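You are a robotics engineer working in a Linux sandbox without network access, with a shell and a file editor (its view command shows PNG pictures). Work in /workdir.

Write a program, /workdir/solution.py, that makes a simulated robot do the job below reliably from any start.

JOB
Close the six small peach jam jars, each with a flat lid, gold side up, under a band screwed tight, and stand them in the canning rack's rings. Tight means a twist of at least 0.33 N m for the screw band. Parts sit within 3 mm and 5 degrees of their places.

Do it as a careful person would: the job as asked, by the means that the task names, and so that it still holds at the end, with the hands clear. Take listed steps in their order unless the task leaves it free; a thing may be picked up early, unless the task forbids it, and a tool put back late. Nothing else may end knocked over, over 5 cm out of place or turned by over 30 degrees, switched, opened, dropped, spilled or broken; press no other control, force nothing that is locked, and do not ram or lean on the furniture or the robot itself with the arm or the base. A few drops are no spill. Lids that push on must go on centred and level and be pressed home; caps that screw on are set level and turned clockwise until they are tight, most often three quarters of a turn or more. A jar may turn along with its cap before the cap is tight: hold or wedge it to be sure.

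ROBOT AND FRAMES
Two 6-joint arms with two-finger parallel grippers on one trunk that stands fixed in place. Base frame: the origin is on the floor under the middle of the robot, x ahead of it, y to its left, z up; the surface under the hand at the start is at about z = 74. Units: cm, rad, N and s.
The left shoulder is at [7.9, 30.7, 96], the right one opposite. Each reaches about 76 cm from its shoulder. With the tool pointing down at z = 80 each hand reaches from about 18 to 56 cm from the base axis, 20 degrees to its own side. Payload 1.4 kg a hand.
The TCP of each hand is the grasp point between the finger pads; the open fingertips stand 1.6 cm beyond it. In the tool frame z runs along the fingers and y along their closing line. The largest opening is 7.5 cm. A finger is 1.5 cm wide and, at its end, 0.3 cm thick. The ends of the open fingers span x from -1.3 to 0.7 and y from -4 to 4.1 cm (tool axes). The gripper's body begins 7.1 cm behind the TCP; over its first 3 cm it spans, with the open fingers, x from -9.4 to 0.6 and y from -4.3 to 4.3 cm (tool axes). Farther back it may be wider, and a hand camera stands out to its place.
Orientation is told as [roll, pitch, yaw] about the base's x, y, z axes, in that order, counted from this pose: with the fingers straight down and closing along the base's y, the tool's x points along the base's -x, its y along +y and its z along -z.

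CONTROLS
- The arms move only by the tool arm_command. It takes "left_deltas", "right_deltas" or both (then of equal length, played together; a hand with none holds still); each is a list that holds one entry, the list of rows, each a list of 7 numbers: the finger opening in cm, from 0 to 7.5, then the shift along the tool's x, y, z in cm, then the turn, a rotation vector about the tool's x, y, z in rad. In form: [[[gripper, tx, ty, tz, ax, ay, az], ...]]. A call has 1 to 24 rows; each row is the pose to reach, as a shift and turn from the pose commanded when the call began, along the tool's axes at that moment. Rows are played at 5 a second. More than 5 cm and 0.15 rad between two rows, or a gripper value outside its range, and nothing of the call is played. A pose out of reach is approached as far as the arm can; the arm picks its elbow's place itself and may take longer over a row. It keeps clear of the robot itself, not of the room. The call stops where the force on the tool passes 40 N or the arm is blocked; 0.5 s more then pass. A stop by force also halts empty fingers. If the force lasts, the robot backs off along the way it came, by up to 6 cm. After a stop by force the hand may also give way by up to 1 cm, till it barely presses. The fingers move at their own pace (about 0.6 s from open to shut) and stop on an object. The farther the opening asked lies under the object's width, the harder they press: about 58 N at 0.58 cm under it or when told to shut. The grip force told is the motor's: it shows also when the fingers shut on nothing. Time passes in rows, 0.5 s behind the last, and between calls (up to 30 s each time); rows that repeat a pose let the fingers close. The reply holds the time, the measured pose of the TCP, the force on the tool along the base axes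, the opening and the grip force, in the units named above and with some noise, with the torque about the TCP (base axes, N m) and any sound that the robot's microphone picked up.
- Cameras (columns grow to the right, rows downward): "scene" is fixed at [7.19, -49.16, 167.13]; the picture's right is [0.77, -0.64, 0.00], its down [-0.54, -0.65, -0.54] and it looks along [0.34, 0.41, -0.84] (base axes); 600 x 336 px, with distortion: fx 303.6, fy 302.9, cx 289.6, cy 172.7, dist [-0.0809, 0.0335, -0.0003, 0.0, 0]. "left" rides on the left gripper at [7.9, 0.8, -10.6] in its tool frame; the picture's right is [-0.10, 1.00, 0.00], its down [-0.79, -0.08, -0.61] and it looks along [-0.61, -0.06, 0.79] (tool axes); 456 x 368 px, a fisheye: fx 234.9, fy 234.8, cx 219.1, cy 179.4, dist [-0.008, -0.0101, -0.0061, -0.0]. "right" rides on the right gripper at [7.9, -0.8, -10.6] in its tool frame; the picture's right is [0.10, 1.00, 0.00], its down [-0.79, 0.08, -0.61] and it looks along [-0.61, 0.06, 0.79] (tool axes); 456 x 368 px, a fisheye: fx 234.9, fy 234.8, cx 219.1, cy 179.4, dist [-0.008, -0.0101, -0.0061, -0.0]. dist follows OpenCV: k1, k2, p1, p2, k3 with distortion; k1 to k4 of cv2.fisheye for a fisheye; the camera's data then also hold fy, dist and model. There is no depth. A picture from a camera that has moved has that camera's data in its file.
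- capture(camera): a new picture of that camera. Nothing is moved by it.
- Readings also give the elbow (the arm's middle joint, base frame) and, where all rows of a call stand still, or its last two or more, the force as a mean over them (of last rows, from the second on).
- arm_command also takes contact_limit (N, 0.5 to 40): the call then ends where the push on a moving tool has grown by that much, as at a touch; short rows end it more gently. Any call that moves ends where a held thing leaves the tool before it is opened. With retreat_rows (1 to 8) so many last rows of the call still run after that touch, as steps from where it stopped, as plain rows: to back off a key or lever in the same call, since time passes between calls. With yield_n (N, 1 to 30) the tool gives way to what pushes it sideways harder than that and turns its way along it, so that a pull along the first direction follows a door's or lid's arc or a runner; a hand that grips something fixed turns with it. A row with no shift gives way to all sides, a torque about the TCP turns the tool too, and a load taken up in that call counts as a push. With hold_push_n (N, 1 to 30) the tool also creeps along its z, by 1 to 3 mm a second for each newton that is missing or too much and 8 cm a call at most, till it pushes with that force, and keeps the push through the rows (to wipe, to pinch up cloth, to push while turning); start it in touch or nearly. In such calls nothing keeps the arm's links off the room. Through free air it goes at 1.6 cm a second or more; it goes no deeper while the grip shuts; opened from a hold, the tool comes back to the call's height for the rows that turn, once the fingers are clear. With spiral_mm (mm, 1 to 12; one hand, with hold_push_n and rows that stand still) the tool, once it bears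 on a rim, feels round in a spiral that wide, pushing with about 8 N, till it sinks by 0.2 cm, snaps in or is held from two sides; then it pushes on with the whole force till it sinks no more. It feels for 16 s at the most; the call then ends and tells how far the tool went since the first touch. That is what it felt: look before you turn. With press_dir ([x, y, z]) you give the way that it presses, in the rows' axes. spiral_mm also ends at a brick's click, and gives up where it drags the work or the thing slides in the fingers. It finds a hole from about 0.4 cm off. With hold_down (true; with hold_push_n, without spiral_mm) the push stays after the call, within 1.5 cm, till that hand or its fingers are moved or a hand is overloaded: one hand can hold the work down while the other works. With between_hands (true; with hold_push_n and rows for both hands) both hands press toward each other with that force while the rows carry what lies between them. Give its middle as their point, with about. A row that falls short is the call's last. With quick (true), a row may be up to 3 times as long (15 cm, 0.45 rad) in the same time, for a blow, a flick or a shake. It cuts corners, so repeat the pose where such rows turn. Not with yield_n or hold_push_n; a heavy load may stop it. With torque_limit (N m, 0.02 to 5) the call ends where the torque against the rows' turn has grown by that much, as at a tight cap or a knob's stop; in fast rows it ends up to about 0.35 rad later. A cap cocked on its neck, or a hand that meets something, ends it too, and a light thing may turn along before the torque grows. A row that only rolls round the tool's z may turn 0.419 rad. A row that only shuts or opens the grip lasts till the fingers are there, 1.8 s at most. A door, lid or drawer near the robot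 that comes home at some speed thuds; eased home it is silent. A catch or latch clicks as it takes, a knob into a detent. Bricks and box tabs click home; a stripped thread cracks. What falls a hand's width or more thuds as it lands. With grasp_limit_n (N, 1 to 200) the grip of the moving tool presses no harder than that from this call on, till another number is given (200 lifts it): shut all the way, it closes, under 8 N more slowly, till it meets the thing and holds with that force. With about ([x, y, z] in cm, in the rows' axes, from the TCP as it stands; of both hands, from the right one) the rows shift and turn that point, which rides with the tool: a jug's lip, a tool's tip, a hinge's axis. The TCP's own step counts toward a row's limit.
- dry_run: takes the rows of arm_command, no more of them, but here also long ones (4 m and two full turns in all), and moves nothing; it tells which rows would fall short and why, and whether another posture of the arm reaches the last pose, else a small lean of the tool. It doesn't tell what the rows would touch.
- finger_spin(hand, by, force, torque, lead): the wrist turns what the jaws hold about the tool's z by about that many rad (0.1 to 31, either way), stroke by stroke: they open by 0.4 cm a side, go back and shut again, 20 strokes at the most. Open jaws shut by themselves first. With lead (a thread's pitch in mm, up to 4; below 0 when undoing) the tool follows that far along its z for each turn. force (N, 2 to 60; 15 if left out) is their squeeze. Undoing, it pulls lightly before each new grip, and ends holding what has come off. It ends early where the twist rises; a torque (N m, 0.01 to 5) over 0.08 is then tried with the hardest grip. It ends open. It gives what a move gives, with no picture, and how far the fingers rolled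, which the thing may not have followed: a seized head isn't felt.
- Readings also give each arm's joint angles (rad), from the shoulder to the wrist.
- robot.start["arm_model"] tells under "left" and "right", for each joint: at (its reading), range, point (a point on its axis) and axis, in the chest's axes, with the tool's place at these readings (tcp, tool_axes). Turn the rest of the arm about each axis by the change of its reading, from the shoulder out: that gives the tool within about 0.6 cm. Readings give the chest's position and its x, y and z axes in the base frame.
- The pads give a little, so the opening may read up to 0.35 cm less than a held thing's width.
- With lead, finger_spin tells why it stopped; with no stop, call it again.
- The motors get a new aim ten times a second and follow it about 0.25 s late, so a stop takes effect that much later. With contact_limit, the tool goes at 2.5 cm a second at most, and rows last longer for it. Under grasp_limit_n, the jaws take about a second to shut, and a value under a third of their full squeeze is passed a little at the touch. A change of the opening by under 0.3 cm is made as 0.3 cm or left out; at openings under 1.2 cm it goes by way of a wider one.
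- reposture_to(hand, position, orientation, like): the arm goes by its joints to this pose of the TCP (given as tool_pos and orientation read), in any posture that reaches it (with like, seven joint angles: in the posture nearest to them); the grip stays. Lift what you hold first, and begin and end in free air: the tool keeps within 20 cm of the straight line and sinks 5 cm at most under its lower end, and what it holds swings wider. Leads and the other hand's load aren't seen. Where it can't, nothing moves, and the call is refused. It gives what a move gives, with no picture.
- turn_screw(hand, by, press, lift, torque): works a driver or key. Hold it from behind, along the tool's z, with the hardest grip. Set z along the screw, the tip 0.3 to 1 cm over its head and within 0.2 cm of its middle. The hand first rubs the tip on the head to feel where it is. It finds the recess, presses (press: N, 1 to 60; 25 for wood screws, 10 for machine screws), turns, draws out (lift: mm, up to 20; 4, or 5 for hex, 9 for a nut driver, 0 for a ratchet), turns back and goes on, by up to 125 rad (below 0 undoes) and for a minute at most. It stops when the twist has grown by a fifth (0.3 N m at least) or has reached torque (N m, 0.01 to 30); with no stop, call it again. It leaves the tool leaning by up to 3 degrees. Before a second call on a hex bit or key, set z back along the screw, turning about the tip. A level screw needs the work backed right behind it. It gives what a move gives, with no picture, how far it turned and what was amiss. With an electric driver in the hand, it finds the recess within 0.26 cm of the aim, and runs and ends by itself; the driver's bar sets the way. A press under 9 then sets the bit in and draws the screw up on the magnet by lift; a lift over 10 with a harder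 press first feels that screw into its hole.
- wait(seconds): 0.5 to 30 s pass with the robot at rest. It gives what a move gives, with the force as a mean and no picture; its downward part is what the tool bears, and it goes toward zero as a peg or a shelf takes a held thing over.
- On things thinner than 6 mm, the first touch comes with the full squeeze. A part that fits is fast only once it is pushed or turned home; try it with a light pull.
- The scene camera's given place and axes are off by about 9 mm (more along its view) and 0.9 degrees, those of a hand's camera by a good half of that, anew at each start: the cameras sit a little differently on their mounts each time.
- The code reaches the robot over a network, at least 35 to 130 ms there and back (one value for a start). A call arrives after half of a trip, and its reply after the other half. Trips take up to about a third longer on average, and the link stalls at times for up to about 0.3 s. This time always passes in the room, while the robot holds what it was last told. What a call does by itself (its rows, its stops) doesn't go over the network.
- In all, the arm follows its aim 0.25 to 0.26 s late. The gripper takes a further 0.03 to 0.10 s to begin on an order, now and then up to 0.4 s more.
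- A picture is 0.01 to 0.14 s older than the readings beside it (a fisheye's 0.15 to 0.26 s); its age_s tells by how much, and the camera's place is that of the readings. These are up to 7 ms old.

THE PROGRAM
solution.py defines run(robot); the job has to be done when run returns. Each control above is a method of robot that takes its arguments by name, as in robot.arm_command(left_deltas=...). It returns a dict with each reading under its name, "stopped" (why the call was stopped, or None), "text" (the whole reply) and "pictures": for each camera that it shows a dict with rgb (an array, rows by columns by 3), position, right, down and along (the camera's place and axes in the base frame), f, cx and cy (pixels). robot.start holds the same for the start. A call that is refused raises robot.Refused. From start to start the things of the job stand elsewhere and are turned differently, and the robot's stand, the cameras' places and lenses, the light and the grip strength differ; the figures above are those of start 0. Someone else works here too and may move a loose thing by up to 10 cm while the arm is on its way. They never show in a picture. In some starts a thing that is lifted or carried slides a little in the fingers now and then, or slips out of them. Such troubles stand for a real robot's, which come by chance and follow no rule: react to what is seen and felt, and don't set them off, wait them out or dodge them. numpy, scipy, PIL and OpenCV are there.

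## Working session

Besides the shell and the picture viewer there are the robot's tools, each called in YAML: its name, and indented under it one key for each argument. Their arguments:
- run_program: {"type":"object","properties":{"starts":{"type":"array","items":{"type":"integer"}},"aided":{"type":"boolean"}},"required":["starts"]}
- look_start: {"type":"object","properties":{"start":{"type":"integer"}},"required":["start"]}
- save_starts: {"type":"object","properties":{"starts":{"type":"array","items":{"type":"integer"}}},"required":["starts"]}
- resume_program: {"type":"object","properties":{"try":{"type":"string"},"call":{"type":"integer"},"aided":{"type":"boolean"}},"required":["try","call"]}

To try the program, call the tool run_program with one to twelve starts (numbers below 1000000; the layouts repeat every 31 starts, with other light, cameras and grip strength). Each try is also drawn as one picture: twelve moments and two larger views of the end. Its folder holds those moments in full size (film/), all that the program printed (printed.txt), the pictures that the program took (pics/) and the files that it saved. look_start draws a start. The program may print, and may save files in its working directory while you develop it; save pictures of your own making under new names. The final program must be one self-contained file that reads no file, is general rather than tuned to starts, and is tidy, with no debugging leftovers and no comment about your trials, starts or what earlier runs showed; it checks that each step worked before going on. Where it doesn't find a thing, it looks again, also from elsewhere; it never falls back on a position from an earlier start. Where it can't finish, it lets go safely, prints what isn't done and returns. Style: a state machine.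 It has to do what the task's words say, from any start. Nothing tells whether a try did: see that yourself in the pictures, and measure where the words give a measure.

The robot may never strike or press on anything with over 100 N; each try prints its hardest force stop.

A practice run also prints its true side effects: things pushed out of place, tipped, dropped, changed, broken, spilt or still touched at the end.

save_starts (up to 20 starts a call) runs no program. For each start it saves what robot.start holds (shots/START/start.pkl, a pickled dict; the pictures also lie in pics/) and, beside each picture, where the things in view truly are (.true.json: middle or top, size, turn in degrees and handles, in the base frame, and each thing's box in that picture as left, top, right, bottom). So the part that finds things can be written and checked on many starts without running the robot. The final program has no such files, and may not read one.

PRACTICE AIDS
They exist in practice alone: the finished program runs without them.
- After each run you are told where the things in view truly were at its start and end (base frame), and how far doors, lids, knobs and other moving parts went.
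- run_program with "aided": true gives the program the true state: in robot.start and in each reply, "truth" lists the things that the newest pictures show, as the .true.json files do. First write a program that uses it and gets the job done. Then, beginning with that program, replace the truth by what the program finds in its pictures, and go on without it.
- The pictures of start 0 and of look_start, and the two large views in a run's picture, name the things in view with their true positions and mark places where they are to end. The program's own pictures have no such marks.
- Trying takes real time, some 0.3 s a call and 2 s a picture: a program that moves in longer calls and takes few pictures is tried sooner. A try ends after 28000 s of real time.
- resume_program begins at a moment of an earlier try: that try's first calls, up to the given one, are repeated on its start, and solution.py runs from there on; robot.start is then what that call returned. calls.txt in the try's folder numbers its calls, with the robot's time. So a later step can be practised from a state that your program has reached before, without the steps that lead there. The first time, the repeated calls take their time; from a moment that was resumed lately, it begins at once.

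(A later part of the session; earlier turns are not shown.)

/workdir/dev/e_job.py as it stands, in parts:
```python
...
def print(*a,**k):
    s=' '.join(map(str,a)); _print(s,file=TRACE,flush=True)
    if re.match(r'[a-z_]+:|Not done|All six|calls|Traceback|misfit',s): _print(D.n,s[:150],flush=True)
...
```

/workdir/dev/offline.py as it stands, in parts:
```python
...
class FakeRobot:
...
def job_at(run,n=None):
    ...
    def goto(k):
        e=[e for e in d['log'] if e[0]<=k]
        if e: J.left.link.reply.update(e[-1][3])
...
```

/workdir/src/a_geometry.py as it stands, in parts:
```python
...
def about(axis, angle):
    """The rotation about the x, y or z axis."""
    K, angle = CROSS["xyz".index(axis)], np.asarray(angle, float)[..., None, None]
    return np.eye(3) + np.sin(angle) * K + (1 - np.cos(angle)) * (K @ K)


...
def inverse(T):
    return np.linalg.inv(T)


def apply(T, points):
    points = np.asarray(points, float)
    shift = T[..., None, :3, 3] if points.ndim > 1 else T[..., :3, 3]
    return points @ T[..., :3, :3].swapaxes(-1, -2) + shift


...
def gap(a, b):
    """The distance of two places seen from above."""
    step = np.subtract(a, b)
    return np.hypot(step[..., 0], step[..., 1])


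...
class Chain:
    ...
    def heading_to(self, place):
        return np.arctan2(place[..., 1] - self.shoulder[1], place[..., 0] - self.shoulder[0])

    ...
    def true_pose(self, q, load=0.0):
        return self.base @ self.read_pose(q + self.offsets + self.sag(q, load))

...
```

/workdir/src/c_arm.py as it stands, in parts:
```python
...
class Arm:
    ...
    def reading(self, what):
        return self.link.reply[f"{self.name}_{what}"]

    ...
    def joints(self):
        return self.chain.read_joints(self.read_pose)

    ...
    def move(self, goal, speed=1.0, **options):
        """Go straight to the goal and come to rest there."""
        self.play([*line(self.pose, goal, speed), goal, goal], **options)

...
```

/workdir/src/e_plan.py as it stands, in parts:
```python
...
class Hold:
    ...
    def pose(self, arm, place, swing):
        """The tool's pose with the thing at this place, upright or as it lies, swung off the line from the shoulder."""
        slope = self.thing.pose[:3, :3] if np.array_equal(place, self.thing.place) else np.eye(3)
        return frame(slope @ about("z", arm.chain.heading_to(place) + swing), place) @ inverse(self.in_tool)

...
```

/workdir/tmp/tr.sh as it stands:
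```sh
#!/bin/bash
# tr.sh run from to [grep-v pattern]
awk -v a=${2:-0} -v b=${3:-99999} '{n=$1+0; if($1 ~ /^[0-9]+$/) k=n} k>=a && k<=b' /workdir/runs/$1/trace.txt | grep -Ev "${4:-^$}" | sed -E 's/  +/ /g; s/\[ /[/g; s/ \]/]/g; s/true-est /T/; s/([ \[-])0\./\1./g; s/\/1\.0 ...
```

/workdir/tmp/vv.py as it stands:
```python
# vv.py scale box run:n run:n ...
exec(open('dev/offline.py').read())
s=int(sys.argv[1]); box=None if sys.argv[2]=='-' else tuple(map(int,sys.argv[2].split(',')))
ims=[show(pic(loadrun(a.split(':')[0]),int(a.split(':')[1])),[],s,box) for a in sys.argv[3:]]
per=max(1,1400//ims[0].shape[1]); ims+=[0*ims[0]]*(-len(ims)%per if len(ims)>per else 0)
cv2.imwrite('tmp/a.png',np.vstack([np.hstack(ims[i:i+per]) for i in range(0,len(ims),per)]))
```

```bash
cd /workdir && cat > tmp/rows.py <<'E'
exec(open('dev/offline.py').read())
run,hand,n0,n1=sys.argv[1:5]; J=job_at(run,int(n0)); a=getattr(J,hand); print(J.state,J.n)
if isinstance(J.move,Move): print('lean',J.move.hold.lean,'swing',J.move.pick,'in_tool',J.move.hold.in_tool[:3,3])
for n in range(int(n0),int(n1)+1):
    J.goto(n); e=[e for e in J.d['log'] if e[0]==n]
    if not e or hand+'_deltas' not in e[0][2]: continue
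    rows=np.array(e[0][2][hand+'_deltas'][0]); T=a.chain.true_pose(a.joints,float(sys.argv[5]) if len(sys.argv)>5 else 0); h=about('z',a.chain.heading_to(T[:3,3]))
    print(n,T[:3,3],'lean %.3f'%np.arccos(-T[2,2]),'F',np.array(a.reading('contact_force'))@h,'M',(np.array(a.reading('wrist_torque'))@h),'w',a.width,len(rows),(T[:3,:3]@rows[-1,1:4])@h,(e[0][3].get('stopped') or '')[:40],'bend %.2f'%a.joints[2])
E
python tmp/rows.py 056_start63 left 650 668 | cut -c1-170; python tmp/vv.py 1 - 056_start63:649 056_start63:667 056_start63:710 056_start63:712 056_start63:714 056_start63:850
```

```text
centre_in_ring 644
lean 0.6 swing 0.0 in_tool [4.58 0.   7.88]
650 [61.87 13.96 86.47] lean 0.594 F [-0.43  0.4   0.1 ] M [-0.01 -0.    0.01] w 7.49 4 [-0.02 -0.01 -0.4 ]  bend 0.71
651 [62.03 13.87 85.83] lean 0.598 F [0.38 0.11 0.1 ] M [0.02 0.01 0.02] w 7.49 6 [ 0.16  0.   -0.73]  bend 0.72
652 [59.42 14.64 82.84] lean 0.588 F [ 1.03  0.4  -0.7 ] M [-0.04  0.03 -0.03] w 7.49 8 [-2.56 -0.06 -2.3 ]  bend 1.01
653 [59.59 14.59 83.47] lean 0.600 F [0.8  0.85 0.8 ] M [0.01 0.01 0.04] w 7.49 4 [ 0.18 -0.02  0.7 ]  bend 1.01
654 [59.57 14.53 83.44] lean 0.600 F [-0.04 -0.22  0.6 ] M [ 0.01 -0.01  0.04] w 7.14 2 [0. 0. 0.]  bend 1.01
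655 [60.22 14.14 85.07] lean 0.632 F [ 1.35 -0.33 -3.3 ] M [-0.01 -0.   -0.04] w 7.1 7 [ 1.95 -0.25  3.61]  bend 0.98
656 [60.25 14.18 85.02] lean 0.632 F [-0.08  0.29 -2.8 ] M [-0.01 -0.07 -0.01] w 7.1 6 [-0.65 -0.01 -0.96]  bend 0.98
657 [60.2  14.15 84.98] lean 0.632 F [ 0.66  0.61 -0.2 ] M [ 0.01 -0.04 -0.05] w 7.1 6 [-0.66 -0.06 -0.91]  bend 0.99
658 [60.14 14.18 84.9 ] lean 0.634 F [-0.24  0.45 -0.3 ] M [-0.08 -0.16 -0.02] w 7.1 4 [-0.62 -0.02 -0.87]  bend 1.00
659 [60.13 14.16 84.87] lean 0.628 F [-1.9  0.8  0.3] M [-0.03 -0.11 -0.01] w 7.1 4 [-0.56 -0.03 -0.8 ]  bend 0.99
660 [60.1  14.18 84.84] lean 0.626 F [ 1.07 -0.1   2.4 ] M [-0.12  0.05  0.01] w 7.1 4 [-0.54 -0.01 -0.75]  bend 0.99
661 [60.05 14.2  84.81] lean 0.618 F [-0.47  0.9   2.3 ] M [ 0.01 -0.11 -0.02] w 7.1 4 [-0.48 -0.03 -0.36]  bend 0.97
662 [59.62 14.3  85.04] lean 0.585 F [ 0.79  0.86 -1.  ] M [ 0.01 -0.08 -0.01] w 7.1 6 [ 0.13 -0.06  1.5 ]  bend 0.94
663 [59.63 14.42 85.17] lean 0.588 F [ 0.25 -0.86 -5.  ] M [-0.02 -0.18  0.  ] w 7.1 6 [0.57 0.   1.36]  bend 0.94
664 [59.52 14.25 85.19] lean 0.586 F [ 0.28 -0.23 -4.4 ] M [-0.01 -0.15 -0.03] w 7.1 6 [ 0.59 -0.11  1.21]  bend 0.95
665 [59.33 14.36 86.42] lean 0.567 F [ 1.44  0.42 -5.  ] M [ 0.03 -0.13 -0.01] w 7.1 7 [ 0.13 -0.09  2.01]  bend 0.89
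666 [52.15 11.84 90.09] lean 0.636 F [-2.97 -0.63 -0.5 ] M [ 0.05 -0.04  0.01] w 0.0 21 [-20.88  -7.68  -0.64] stopped in row 8 (left hand): the held t bend 1.34
668 [52.16 11.89 90.08] lean 0.636 F [ 1.11 -0.1  -0.2 ] M [-0.06  0.01 -0.03] w 7.49 2 [0. 0. 0.]  bend 1.34
```

View /workdir/tmp/a.png

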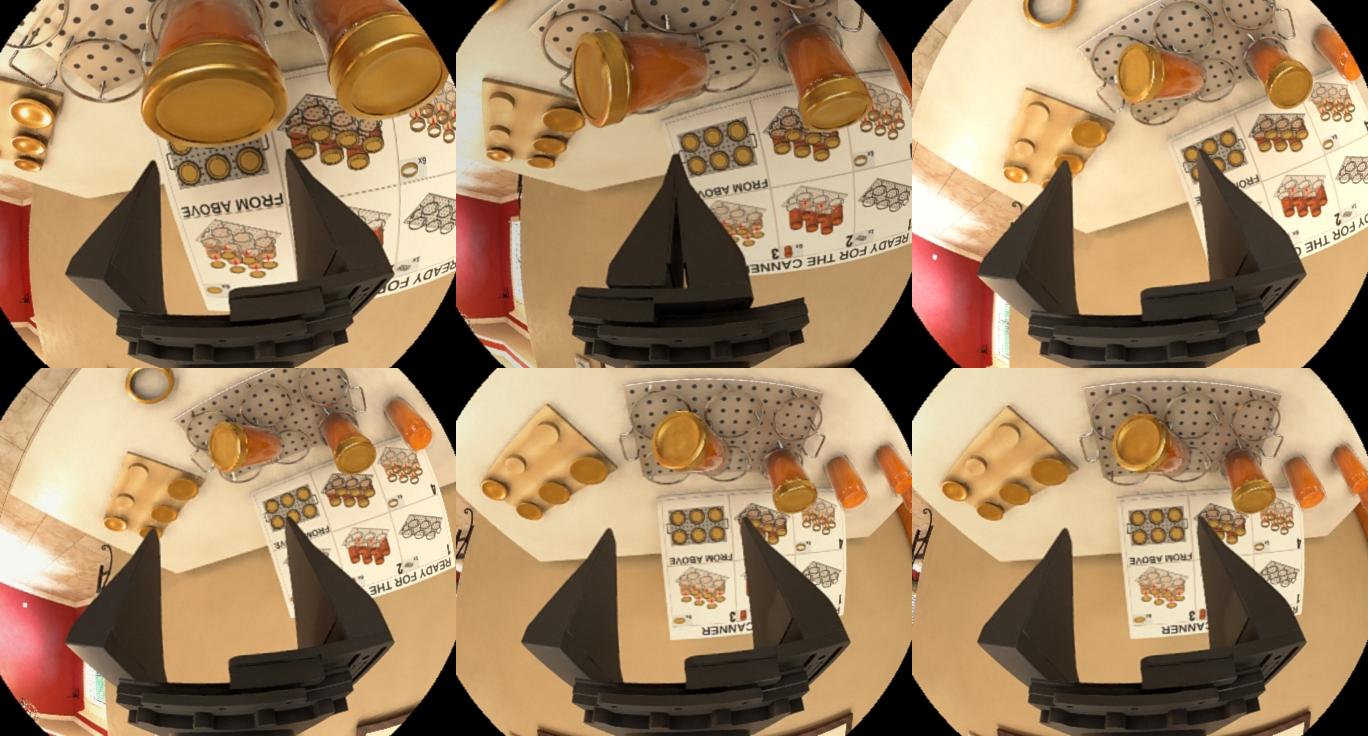

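```bash
cd /workdir && cat > tmp/slips.py <<'E'
exec(open('dev/offline.py').read())
import re
N=0
for f in sorted(glob.glob('runs/0[3-5]*/trace.txt')):
    run=f.split('/')[1]; s=open(f).read()
    if 'All six' in s or 'Not done' in s: N+=1
    for m in re.finditer(r'\[(\d+)\] stopped: stopped in row (\d+) \((\w+) hand\): the held thing left',s):
        n=int(m[1])
        try: J=job_at(run,n-1)
        except Exception as e: print(run,n,'?'); continue
        J.goto(n); a=getattr(J,m[3]); p=a.pose[:3,3]; k=J.move.hold.thing if isinstance(J.move,Move) else J.jar
        r=np.abs(apply(inverse(J.scene.rack),p))[:2]-[14.2,9.2]; after=s[m.end():]
        print(run,n,J.state,k.kind.name,'row',m[2],'moved %.0f'%gap(p,k.place),'z %.0f'%p[2],'rack %.0f'%r.max(),'front %.0f'%(p[0]-J.scene.front),'FALLEN' if 'fallen' in after[:1500] else '','OK' if 'All six' in s else 'fail')
print(N)
E
python tmp/slips.py; tmp/tr.sh 056_start63 853 2000 | grep -E "^[0-9]+ [A-Z]|^[a-z_]+:" | cut -c1-60 | awk '{printf "%s %s; ",$1,$2}'
```

```text
032_start12 409 stand_in_rack closed jar row 7 moved 1 z 87 rack 10 front 2  fail
042_start12 544 ?
045_start12 524 stand_in_rack closed jar row 8 moved 18 z 90 rack -5 front 17 FALLEN fail
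045_start12 646 raise_jar closed jar row 5 moved 4 z 84 rack -2 front 29 FALLEN fail
045_start12 739 stand_in_rack closed jar row 8 moved 8 z 93 rack -4 front 16 FALLEN fail
045_start12 827 raise_jar closed jar row 4 moved 3 z 85 rack -2 front 29  fail
045_start13 437 shift open jar row 7 moved 1 z 85 rack 27 front 24  fail
048_start13 552 shift open jar row 4 moved 0 z 87 rack 23 front 36  fail
052_start3 887 put_lid lid row 7 moved 16 z 90 rack 11 front 16  fail
052_start39 664 shift open jar row 15 moved 17 z 86 rack 8 front 19  OK
052_start62 256 shift open jar row 4 moved 1 z 87 rack 9 front 20  OK
052_start62 666 shift open jar row 8 moved 8 z 85 rack 33 front 8  OK
052_start69 484 stand_in_rack closed jar row 7 moved 1 z 87 rack 10 front 4  OK
052_start69 1260 put_lid lid row 6 moved 23 z 87 rack 9 front 4  OK
053_start0 252 shift lid row 6 moved 5 z 81 rack 11 front 22  fail
055_start72 620 shift open jar row 5 moved 2 z 86 rack 20 front 25  OK
055_start72 681 shift open jar row 9 moved 9 z 86 rack 14 front 20  OK
055_start79 564 stand_in_rack closed jar row 6 moved 6 z 89 rack 4 front 6  OK
056_start63 666 recover closed jar row 8 moved 9 z 90 rack -6 front 18  fail
51
853 SURVEY; 933 SHIFT; 958 PUT_LID; 986 PUT_BAND; 1009 START_THREAD; 1014 SCREW_TIGHT; 1064 STAND_IN_RACK; 1129 CHECK_IN_RING; 1131 CENTRE_IN_RING; 1178 CHECK_IN_RING; 1182 CENTRE_IN_RING; 1220 CHECK_IN_RING; 1222 CENTRE_IN_RING; 1270 CHECK_IN_RING; 1272 CENTRE_IN_RING; 1320 CHECK_IN_RING; 1322 CENTRE_IN_RING; 1365 CHECK_IN_RING; 1367 SHIFT; 1398 PUT_LID; x: lid; 1447 SHIFT; 1473 PUT_BAND; 1534 START_THREAD; 1539 SCREW_TIGHT; 1574 STAND_IN_RACK; 1622 CHECK_IN_RING; 1624 CENTRE_IN_RING; 1657 CHECK_IN_RING; 1659 SHIFT; 1685 PUT_LID; 1714 SHIFT; 1740 PUT_BAND; 1771 START_THREAD; 1776 SCREW_TIGHT; 1809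 STAND_IN_RACK; 1838 CHECK_IN_RING; 1840 SHIFT; 1866 PUT_LID; 
```

```bash
cd /workdir && wc -l src/*.py && cat dev/cfg.json && cat build.sh
```

```text
   211 src/a_geometry.py
   276 src/b_vision.py
   295 src/c_arm.py
   280 src/d_things.py
   445 src/e_plan.py
   125 src/f_survey.py
   412 src/g_skills.py
   157 src/h_choose.py
   278 src/i_job.py
  2479 total
{"cache":false,"extra":true,"max_calls":1900,"max_setbacks":6,"script":"s_shift.py"}
#!/bin/bash
# build.sh [experiment files...]  -> solution.py
cd /workdir; cat src/[a-z]_*.py "$@" > solution.py; python -m py_compile solution.py && wc -l solution.py
```

```bash
cd /workdir && cat src/g_skills.py
```

```text
# ---------------------------------------------------------------- handling the things

TWIST = 0.56            # N m as the wrists read it, which leaves a margin for their friction
VICE_LEAN, VICE_TIP = np.pi / 2, 1.3     # of the level hand that holds a jar by its body
JAWS_MIDDLE = 0.06      # the fingers meet this far along the tool's y
SHORTFALL = 0.15        # a carried jar's foot hangs this much nearer to the arm
SWAY = 0.09             # a sinking hand strays this far outward, since the wrist lags; a rising one further inward


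def close_views(scene, arm, thing, axes=(), distance=20.0):
    """Pictures of a thing from close by, from up to three sides."""
    cameras = []
    for view in scene.viewpoints(arm, thing, distance, axes):
        camera = apply(view, arm.mount[:3, 3])
        if all(gap(camera, other) > 7.0 for other in cameras) and try_to_go(scene, arm, view):
            yield arm.look()
            cameras.append(camera)
            if len(cameras) == 3:
                return


def locate(scene, arm, thing, axes=(), distance=20.0):
    """Measure a thing's place from close by; returns the picture that told."""
    start = upright(scene.standing(thing.place)) if thing.slope is None else thing.pose
    for picture in close_views(scene, arm, thing, axes, distance):
        fit = fit_shape(picture, thing.kind.shape, start, reach=12.0, height=0.15)
        painted = paint_share(picture, thing.kind, fit.place) or 0.0
        if fit.support > 0.6 and fit.seen > 0.6 and painted > 0.4 and gap(fit.place, thing.place) < 1.5:
            thing.place = fit.place
            return picture
    raise Setback(f"the {thing.kind.name} is not where it was")


def last_look(picture, thing):
    """Make sure from just above that the thing is still in its place; returns that place as it now appears."""
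    fit = fit_shape(picture, thing.kind.shape, thing.pose, reach=12.0, height=0.2)
    if fit.support > 0.55 and gap(fit.place, thing.place) < 0.9:
        return fit.place
    place = find_jam(picture, thing.place) if thing.kind in JARS else fit.place if fit.support > 0.4 else None
    if place is None or gap(place, thing.place) > 0.8:
        raise Setback(f"the {thing.kind.name} has moved")
    return place


def check_hold(arm, picture):
    """Measure how a held lid or band sits in the fingers, in which it may have slid or tipped."""
    hold, shape = arm.hold, arm.hold.thing.kind.shape
    expected = picture.tool @ hold.in_tool
    fit = fit_shape(picture, shape, expected, reach=10.0, height=0.12)
    if fit.support < 0.6:
        starts = (raised(turned(expected, rot(tip * picture.tool[:3, 1])), slide)
                  for slide, tip in product((0.0, -0.3, -0.6), (0.0, -0.1, 0.1, -0.2, 0.2)))
        slid = max((fit_shape(picture, shape, start, 12.0, 0.2, 0.05) for start in starts), key=lambda fit: fit.support)
        fit = slid if slid.support > fit.support + 0.12 else fit
    if fit.support < 0.4:
        raise Setback(f"the {hold.thing.kind.name} does not sit well in the fingers")
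    hold.in_tool = inverse(picture.tool) @ fit.pose


def check_width(arm, kind):
    if abs(arm.width - (2 * kind.radius - 0.2)) > 0.4:
        raise Setback(f"the {arm.name} hand does not hold the {kind.name}")


def reach_round(arm, goal, lead, depth):
    """Lower the open hand in front of a thing and draw it back round it; tells whether the way was free."""
    brink = raised(shifted(goal, lead), depth + 0.4)
    arm.move(brink, 0.6)
    arm.settle(brink, [0.4, 0.08, 0.3])
    free = arm.descend(raised(brink, -1.0) if lead.any() else goal, 1.4)
    if free:
        arm.settle(goal, [0.2, 0.15, 0.12], tries=5)
    return not arm.touches or arm.pose[2, 3] < goal[2, 3] + 0.25


def grasp(scene, arm, hold, swing):
    """Come down on a thing and grip it where it stands."""
    thing, kind = hold.thing, hold.thing.kind
    locate(scene, arm, thing, axes=[hold.pose(arm, thing.place, swing)[:3, :3]])
    lead = scene.lead(arm, hold, swing)
    hover = shifted(hold.pose(arm, thing.place, swing), lead + kind.hover * Z)
    go(scene, arm, hover)
    for _ in range(3):
        arm.settle(hover, [0.3, 0.15, 0.3])
        thing.place = last_look(arm.look(), thing)
        if reach_round(arm, hold.pose(arm, thing.place, swing), lead, kind.height - kind.tip):
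            break
        arm.relax()
        arm.rise(hover[2, 3] - arm.pose[2, 3])
    else:
        raise Setback(f"the {arm.name} hand has met something")
    if thing.stray:
        arm.settle(raised(hold.pose(arm, thing.place, swing), -STRAY_TIP - 0.15), [0.2, 0.15, 0.12], tries=3)
    arm.grip(0.0, kind.squeeze)
    check_width(arm, kind)
    hold.in_tool[:3, 3] = apply(inverse(arm.pose), thing.place)
    hold.in_tool[1, 3] = JAWS_MIDDLE
    hold.origin = thing.place, swing
    arm.hold = hold


def lift(scene, arm):
    hold, goal = arm.hold, scene.lifted(arm, arm.hold, *arm.hold.origin)
    for _ in range(3):
        arm.move(goal, load=hold.thing.kind.weight)
        if arm.pose[2, 3] > goal[2, 3] - 1.0:
            break
    check_width(arm, hold.thing.kind)
    if not arm.unburdened:
        return
    if hold.thing.kind is not BANDED_JAR:
        raise Setback("the jar has slid down in the fingers")
    jar, (place, swing) = hold.thing, hold.origin
    jar.kind, hold.thing = LIDDED_JAR, Thing(SCREW_BAND, place + THREAD_START * Z)
    hold.in_tool, hold.origin = hold.in_tool @ upright(THREAD_START * Z), (hold.thing.place, swing)
    scene.things.append(hold.thing)
    arm.load = 0.0
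    raise Setback("the band has not taken the jar's thread")


def take(scene, arm, hold, swing):
    """Grip a thing and lift it; a jar at arm's length is lifted only as it is carried off."""
    grasp(scene, arm, hold, swing)
    if arm.can_halt(arm.pose, hold):
        lift(scene, arm)
    if hold.thing.kind not in JARS:
        check_hold(arm, arm.look())


def let_go(arm, height):
    arm.grip(OPEN)
    arm.hold, arm.load = None, 0.0
    arm.rise(height)


def lower(arm, place, swing, within):
    """Stand the held thing this near its place, let that bear the weight only then, and withdraw."""
    hold, kind = arm.hold, arm.hold.thing.kind
    goal = hold.pose(arm, place, swing)
    for attempt in range(4):
        if attempt:
            arm.move(raised(goal, 0.9), load=kind.weight)
        if arm.descend(raised(goal, 0.6), 1.0):
            arm.settle(raised(goal, 0.6), [within, 0.7 * within, 0.25])
            arm.descend(goal, 0.35)
        early = arm.pose[2, 3] - goal[2, 3]
        if early > hold.slid + 1.2:
            hold.slid = early
            arm.rise(1.5)
            raise Setback(f"something is in the way of the {kind.name}, or it has slid in the fingers")
        arm.play([raised(arm.pose, -0.1)] * 6, load=0.0)
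        if gap(arm.held_pose[:3, 3], place) < within or early > 0.7:
            break
    hold.thing.place, hold.thing.off, hold.thing.slope = np.r_[arm.held_pose[:2, 3], place[2]], None, None
    arm.relax()
    let_go(arm, kind.hover)


def set_down(scene, arm, place, swing):
    hold = arm.hold
    go(scene, arm, scene.lifted(arm, hold, place, swing))
    check_width(arm, hold.thing.kind)
    if scene.ring_at(place) is None:
        return lower(arm, place, swing, 0.5)
    picture = arm.look()
    if is_astray(scene.rack, rack_holes(picture)):
        raise Setback("the rack has moved")
    shift = rack_shift(picture, scene.rack, place)
    place = place + SHORTFALL * np.cross(arm.pose[:3, 1], Z) + (0.0 if shift is None else shift)
    arm.settle(raised(hold.pose(arm, place, swing), scene.lift(place) - 0.6), [0.12, 0.12, 0.3])
    lower(arm, place, swing, 0.1)


def nudge(scene, arm, hold, swing, shift):
    """Move a thing a little way where it stands."""
    grasp(scene, arm, hold, swing)
    place = hold.thing.place + shift
    arm.move(raised(hold.pose(arm, place, swing), 0.6), speed=0.3, load=hold.thing.kind.weight)
    lower(arm, place, swing, 0.1)


def measure_in_ring(scene, arm, jar):
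    """How far a jar stands off its ring's middle, measured against the holes round it."""
    picture = locate(scene, arm, jar, distance=25.0)
    ring = scene.ring_at(jar.place)
    if ring is None:
        raise Setback("the jar does not stand in a ring")
    place = fit_shape(picture, jar.kind.shape, upright(scene.standing(jar.place)), height=0.01).place
    shift = rack_shift(picture, scene.rack, ring)
    return (place - ring - (0.0 if shift is None else shift)) * [1, 1, 0]


def hover_over(scene, arm, jar, offset, swing):
    """Bring the held lid or band exactly over a jar, with its foot at this offset from the jar's."""
    hold = arm.hold
    check_hold(arm, locate(scene, arm, jar, axes=[hold.pose(arm, jar.place, swing)[:3, :3]]))
    goal = hold.pose(arm, jar.place + offset, swing)
    go(scene, arm, raised(goal, 1.0))
    arm.settle(goal, [0.08, 0.05, 0.15], tries=6)


def press_down(arm):
    """Press with the held thing where it is; returns the height that its foot comes to."""
    arm.play([arm.pose] * 3, push=np.array([0.5, 1.0, 1.0]) * PRESS)
    return arm.held_pose[2, 3]


def lay_lid(scene, arm, jar, swing):
    """Lay the held lid on the jar, without the fingertips bearing on its rim."""
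    hold = arm.hold
    hover_over(scene, arm, jar, (LID_SEAT + 1.0) * Z, swing)
    seen = find_jam(arm.look(), jar.place)
    if seen is not None and gap(seen, jar.place) > 0.7:
        raise Setback("the jar has moved")
    goal = hold.pose(arm, jar.place + (LID_SEAT + 0.3) * Z, swing)
    arm.descend(goal, 0.4)
    arm.settle(goal, [0.1, 0.1, 0.12], tries=3)
    hold.thing.place, hold.thing.slope = jar.place + LID_SEAT * Z, None
    jar.kind = LIDDED_JAR
    let_go(arm, 3.0)


def centre_lid(scene, arm, lid, jar):
    """A lid settles in the middle of the rim; one that has stayed on its edge is moved there.

    The fingers take it across the way it is off, where it stands out over the jar's neck on both sides."""
    for _ in range(4):
        locate(scene, arm, lid)
        shift, hold = (jar.place - lid.place) * [1, 1, 0], Hold(lid, 0.0)
        along = np.arctan2(shift[1], shift[0]) - arm.chain.heading_to(lid.place)
        swings = scene.swings(arm, hold, lid.place)
        if np.linalg.norm(shift) < 0.25 or not swings:
            break
        nudge(scene, arm, hold, min(swings, key=lambda swing: abs(np.sin(swing - along)) + 0.05 * abs(swing)), shift)
    jar.place[:2] = lid.place[:2]


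def seat_band(scene, arm, jar, swing):
    """Set the held band level over the lid, down on the jar's thread.

    If it stays on the lid, the wrist feels on which side. If it has shifted the lid, it draws it back over the neck."""
    hold, sway = arm.hold, SWAY * about("z", arm.chain.heading_to(jar.place))[:, 0]
    aside, neck = -sway, None
    for _ in range(4):
        hover_over(scene, arm, jar, aside + (LIDDED_JAR.height + 0.4) * Z, swing)
        neck = jar.place if neck is None else neck
        arm.descend(hold.pose(arm, jar.place + aside + THREAD_START * Z, swing), 0.4)
        high = press_down(arm) - jar.place[2] - THREAD_START
        if high > 0.2 and gap(jar.place, neck) > 0.3:
            arm.relax()
            jar.place = np.r_[neck[:2], jar.place[2]]
            arm.settle(hold.pose(arm, np.r_[neck[:2], arm.held_pose[2, 3]], swing), [0.1, 0.1, 0.5])
            high = press_down(arm) - jar.place[2] - THREAD_START
        if -0.6 < high < 0.35:
            return
        if high > 0:
            toward = np.cross(Z, arm.reading("wrist_torque"))
            aside += 0.14 * toward / max(np.linalg.norm(toward), 0.2)
        else:
            neck = None
        arm.relax()
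        arm.move(shifted(arm.pose, 1.2 * Z + 5 * sway))
        arm.rise(1.5)
    raise Setback("the band does not go over the lid")


def along_thread(arm, start, swings):
    """The poses that turn the held band through these swings, about its own axis and down its thread."""
    return raised(arm.hold.pose(arm, start, swings), (swings - swings[0]) * THREAD_PITCH / (2 * np.pi))


def turn_band(arm, stroke):
    """Turn the held band on to the thread of the standing jar, which is pressed on the table meanwhile."""
    swings = np.linspace(stroke[0], stroke[-1], int((stroke[0] - stroke[-1]) / 0.12) + 2)
    poses = along_thread(arm, arm.held_pose[:3, 3], swings)
    arm.play([*poses[1:], poses[-1]], push=PRESS, twist=0.05)
    arm.relax()


def vice_poses(arm, jar, place, swing):
    """The poses by which a level hand comes to a jar in the air: its entry, its halt and its grip."""
    grip = Hold(jar, VICE_LEAN, VICE_TIP).pose(arm, place, swing)
    back = -grip[..., :3, 2]
    entry = shifted(Hold(jar, VICE_LEAN - 0.25, VICE_TIP).pose(arm, place, swing), 15.0 * back + 2.0 * Z)
    return np.stack([entry, shifted(grip, 5.5 * back), grip], axis=-3)


def plan_meeting(scene, turner, holder, jar):
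    """Where one hand can hold the jar by its band in the air and the other by its body."""
    places = np.array(list(product(range(22, 49, 2), range(-46, -6, 2), TABLE + np.array([12, 14, 16.5]))))
    swings = np.array([0.0, 0.15, -0.15, 0.3, -0.3])
    costs = (gap(places, jar.place) / 4 + np.abs(holder.chain.distance_to(places) - 62) + 2 * places[:, 2]
             + np.abs(turner.chain.distance_to(places) - 28) + 3 * np.maximum(scene.front - places[:, 0], 0))
    for place in places[np.argsort(costs)]:
        good = scene.allows(holder, vice_poses(holder, jar, place, swings), jar, margin=1.0)
        stroke = scene.stroke(turner, turner.hold, place, jar) if good.any() else []
        if len(stroke) >= 16:
            return place, swings[good][0], stroke
    raise Setback("the hands find no place to meet")


def grip_jar_body(holder, jar, place, swing):
    """Close the level hand, from its halt, round the jar that the other hand holds out."""
    holder.settle(vice_poses(holder, jar, place, swing)[1], [0.25, 0.12, 0.3])
    place = find_jam(holder.look(), place)
    if place is None:
        raise Setback("the jar does not hang from its band")
    _, halt, grip = vice_poses(holder, jar, place, swing)
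    holder.settle(halt, [0.25, 0.08, 0.3])
    for share in (0.35, 0.7, 1.0):
        holder.move(between(halt, grip, share), 0.8)
        if holder.touches:
            raise Setback(f"the {holder.name} hand has met something")
    holder.settle(grip, [0.2, 0.15, 0.2])
    holder.grip(0.0)
    check_width(holder, OPEN_JAR)


def twist_band(turner, holder, stroke):
    """Turn the band on the held jar till it is tight or the stroke ends; tells whether it is tight."""
    poses = along_thread(turner, turner.held_pose[:3, 3], np.arange(stroke[0], stroke[-1] - 0.05, -0.03))
    if not turner.play(poses[2:-6:2], torque_limit=0.25):
        return False
    tight = False
    for pose in poses[np.argmin(np.linalg.norm(poses[:, :3, :3] - turner.pose[:3, :3], axis=(1, 2))) + 1:]:
        turner.play([pose] * 3, push=0.0)
        tight = (turner.reading("wrist_torque")[2] - holder.reading("wrist_torque")[2]) / 2 > TWIST
        if tight:
            break
    turner.relax()
    return tight


def tighten(scene, turner, holder):
    """Screw the band tight in the air: one hand turns it while the other holds the jar."""
    jar = turner.hold.thing
    place, swing, stroke = plan_meeting(scene, turner, holder, jar)
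    entry, halt, _ = vice_poses(holder, jar, place, swing)
    start = turner.hold.pose(turner, place, stroke[0])
    for _ in range(4):
        go(scene, turner, start)
        turner.settle(start, 0.15)
        if is_home(holder):
            with scene.keeping_out(place, 11.0, TABLE + 60):
                go(scene, holder, entry)
        holder.move(halt, speed=2.0)
        try:
            grip_jar_body(holder, jar, place, swing)
            if twist_band(turner, holder, stroke):
                jar.kind = CLOSED_JAR
        finally:
            holder.grip(OPEN)
            holder.move(halt)
            holder.move(entry, speed=2.0)
        if jar.kind is CLOSED_JAR:
            break
    with scene.keeping_out(place, 11.0, TABLE + 60):
        go_home(scene, holder)
    if jar.kind is not CLOSED_JAR:
        raise Setback("the band does not get tight")


def rising_poses(jar, turn, lean, drag):
    """The tool's poses that take a fallen jar by its top and swing it up over the edge of its foot."""
    axis, height = jar.fallen[:3, 2], jar.kind.height - 0.8
    heading, angles = np.arctan2(axis[1], axis[0]), np.linspace(np.arcsin(axis[2]), np.pi / 2, 24)
    arc = (height + 3.3j) * np.exp(1j * angles) + drag * np.minimum(np.linspace(0, 2, 24), 1)
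    way = np.outer((arc - arc[0]).real, about("z", heading)[:, 0]) + np.outer((arc - arc[0]).imag, Z)
    R = tool_axes(heading + turn, lean)
    return frame(R, apply(jar.fallen, height * Z) + way - R @ HOLD)


def stand_up(scene, arm, jar, grip):
    """Stand a fallen jar on its foot. The grip is light, so that the jar can pivot between the pads."""
    def look_from(view):
        go(scene, arm, view)
        arm.settle(view, [0.3, 0.15, 0.3])
        merit, pose = fit_fallen(arm.look(), jar, jar.fallen)
        if merit < 0.4:
            raise Setback("the fallen jar is not where it was")
        lay_down(jar, pose)
        return rising_poses(jar, *grip)

    poses = look_from(next(scene.viewpoints(arm, jar, 22.0, rising_poses(jar, *grip)[:1, :3, :3]), None))
    poses = look_from(raised(poses[0], 6.5))
    if not reach_round(arm, poses[0], np.zeros(3), 4.6):
        raise Setback(f"the {arm.name} hand has met something")
    arm.grip(0.0, 8)
    for part, load in zip(np.split(poses, 6), np.linspace(jar.kind.weight / 2, 0.0, 6)):
        if arm.width < 5.5:
            raise Setback(f"the {arm.name} hand does not hold the fallen jar")
        arm.play([*part, part[-1]], load=load)
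    jar.fallen, jar.place = None, np.r_[apply(arm.pose, HOLD)[:2], TABLE]
    let_go(arm, 4.0)


def put_back(scene, arm, skip=0):
    """Set the held thing down where it was taken, or else on a free spot near there."""
    hold, (origin, _) = arm.hold, arm.hold.origin
    if hold.thing.kind not in JARS:
        hold.in_tool = Hold(hold.thing, hold.lean).in_tool      # the table levels it if it has tipped
    places, spare = scene.spots(hold.thing)
    own = [] if hold.slid or (hold.thing.kind is SCREW_BAND and origin[2] > RING_TOP) else [origin]
    ways = np.abs(gap(places, arm.held_pose[:3, 3]) - 9.0) if hold.slid else gap(places, origin)
    for place in [*own, *best_apart(places, ways - 2 * np.minimum(spare, 4.0), 40)][skip:]:
        for swing in scene.swings(arm, hold, place)[:3]:
            goal = scene.lifted(arm, hold, place, swing)
            if arm.can_halt(goal, hold) and scene.route(arm, arm.pose, goal, hold) is not None:
                return set_down(scene, arm, place, swing)
    raise Setback(f"there is no place for the {hold.thing.kind.name}")
```

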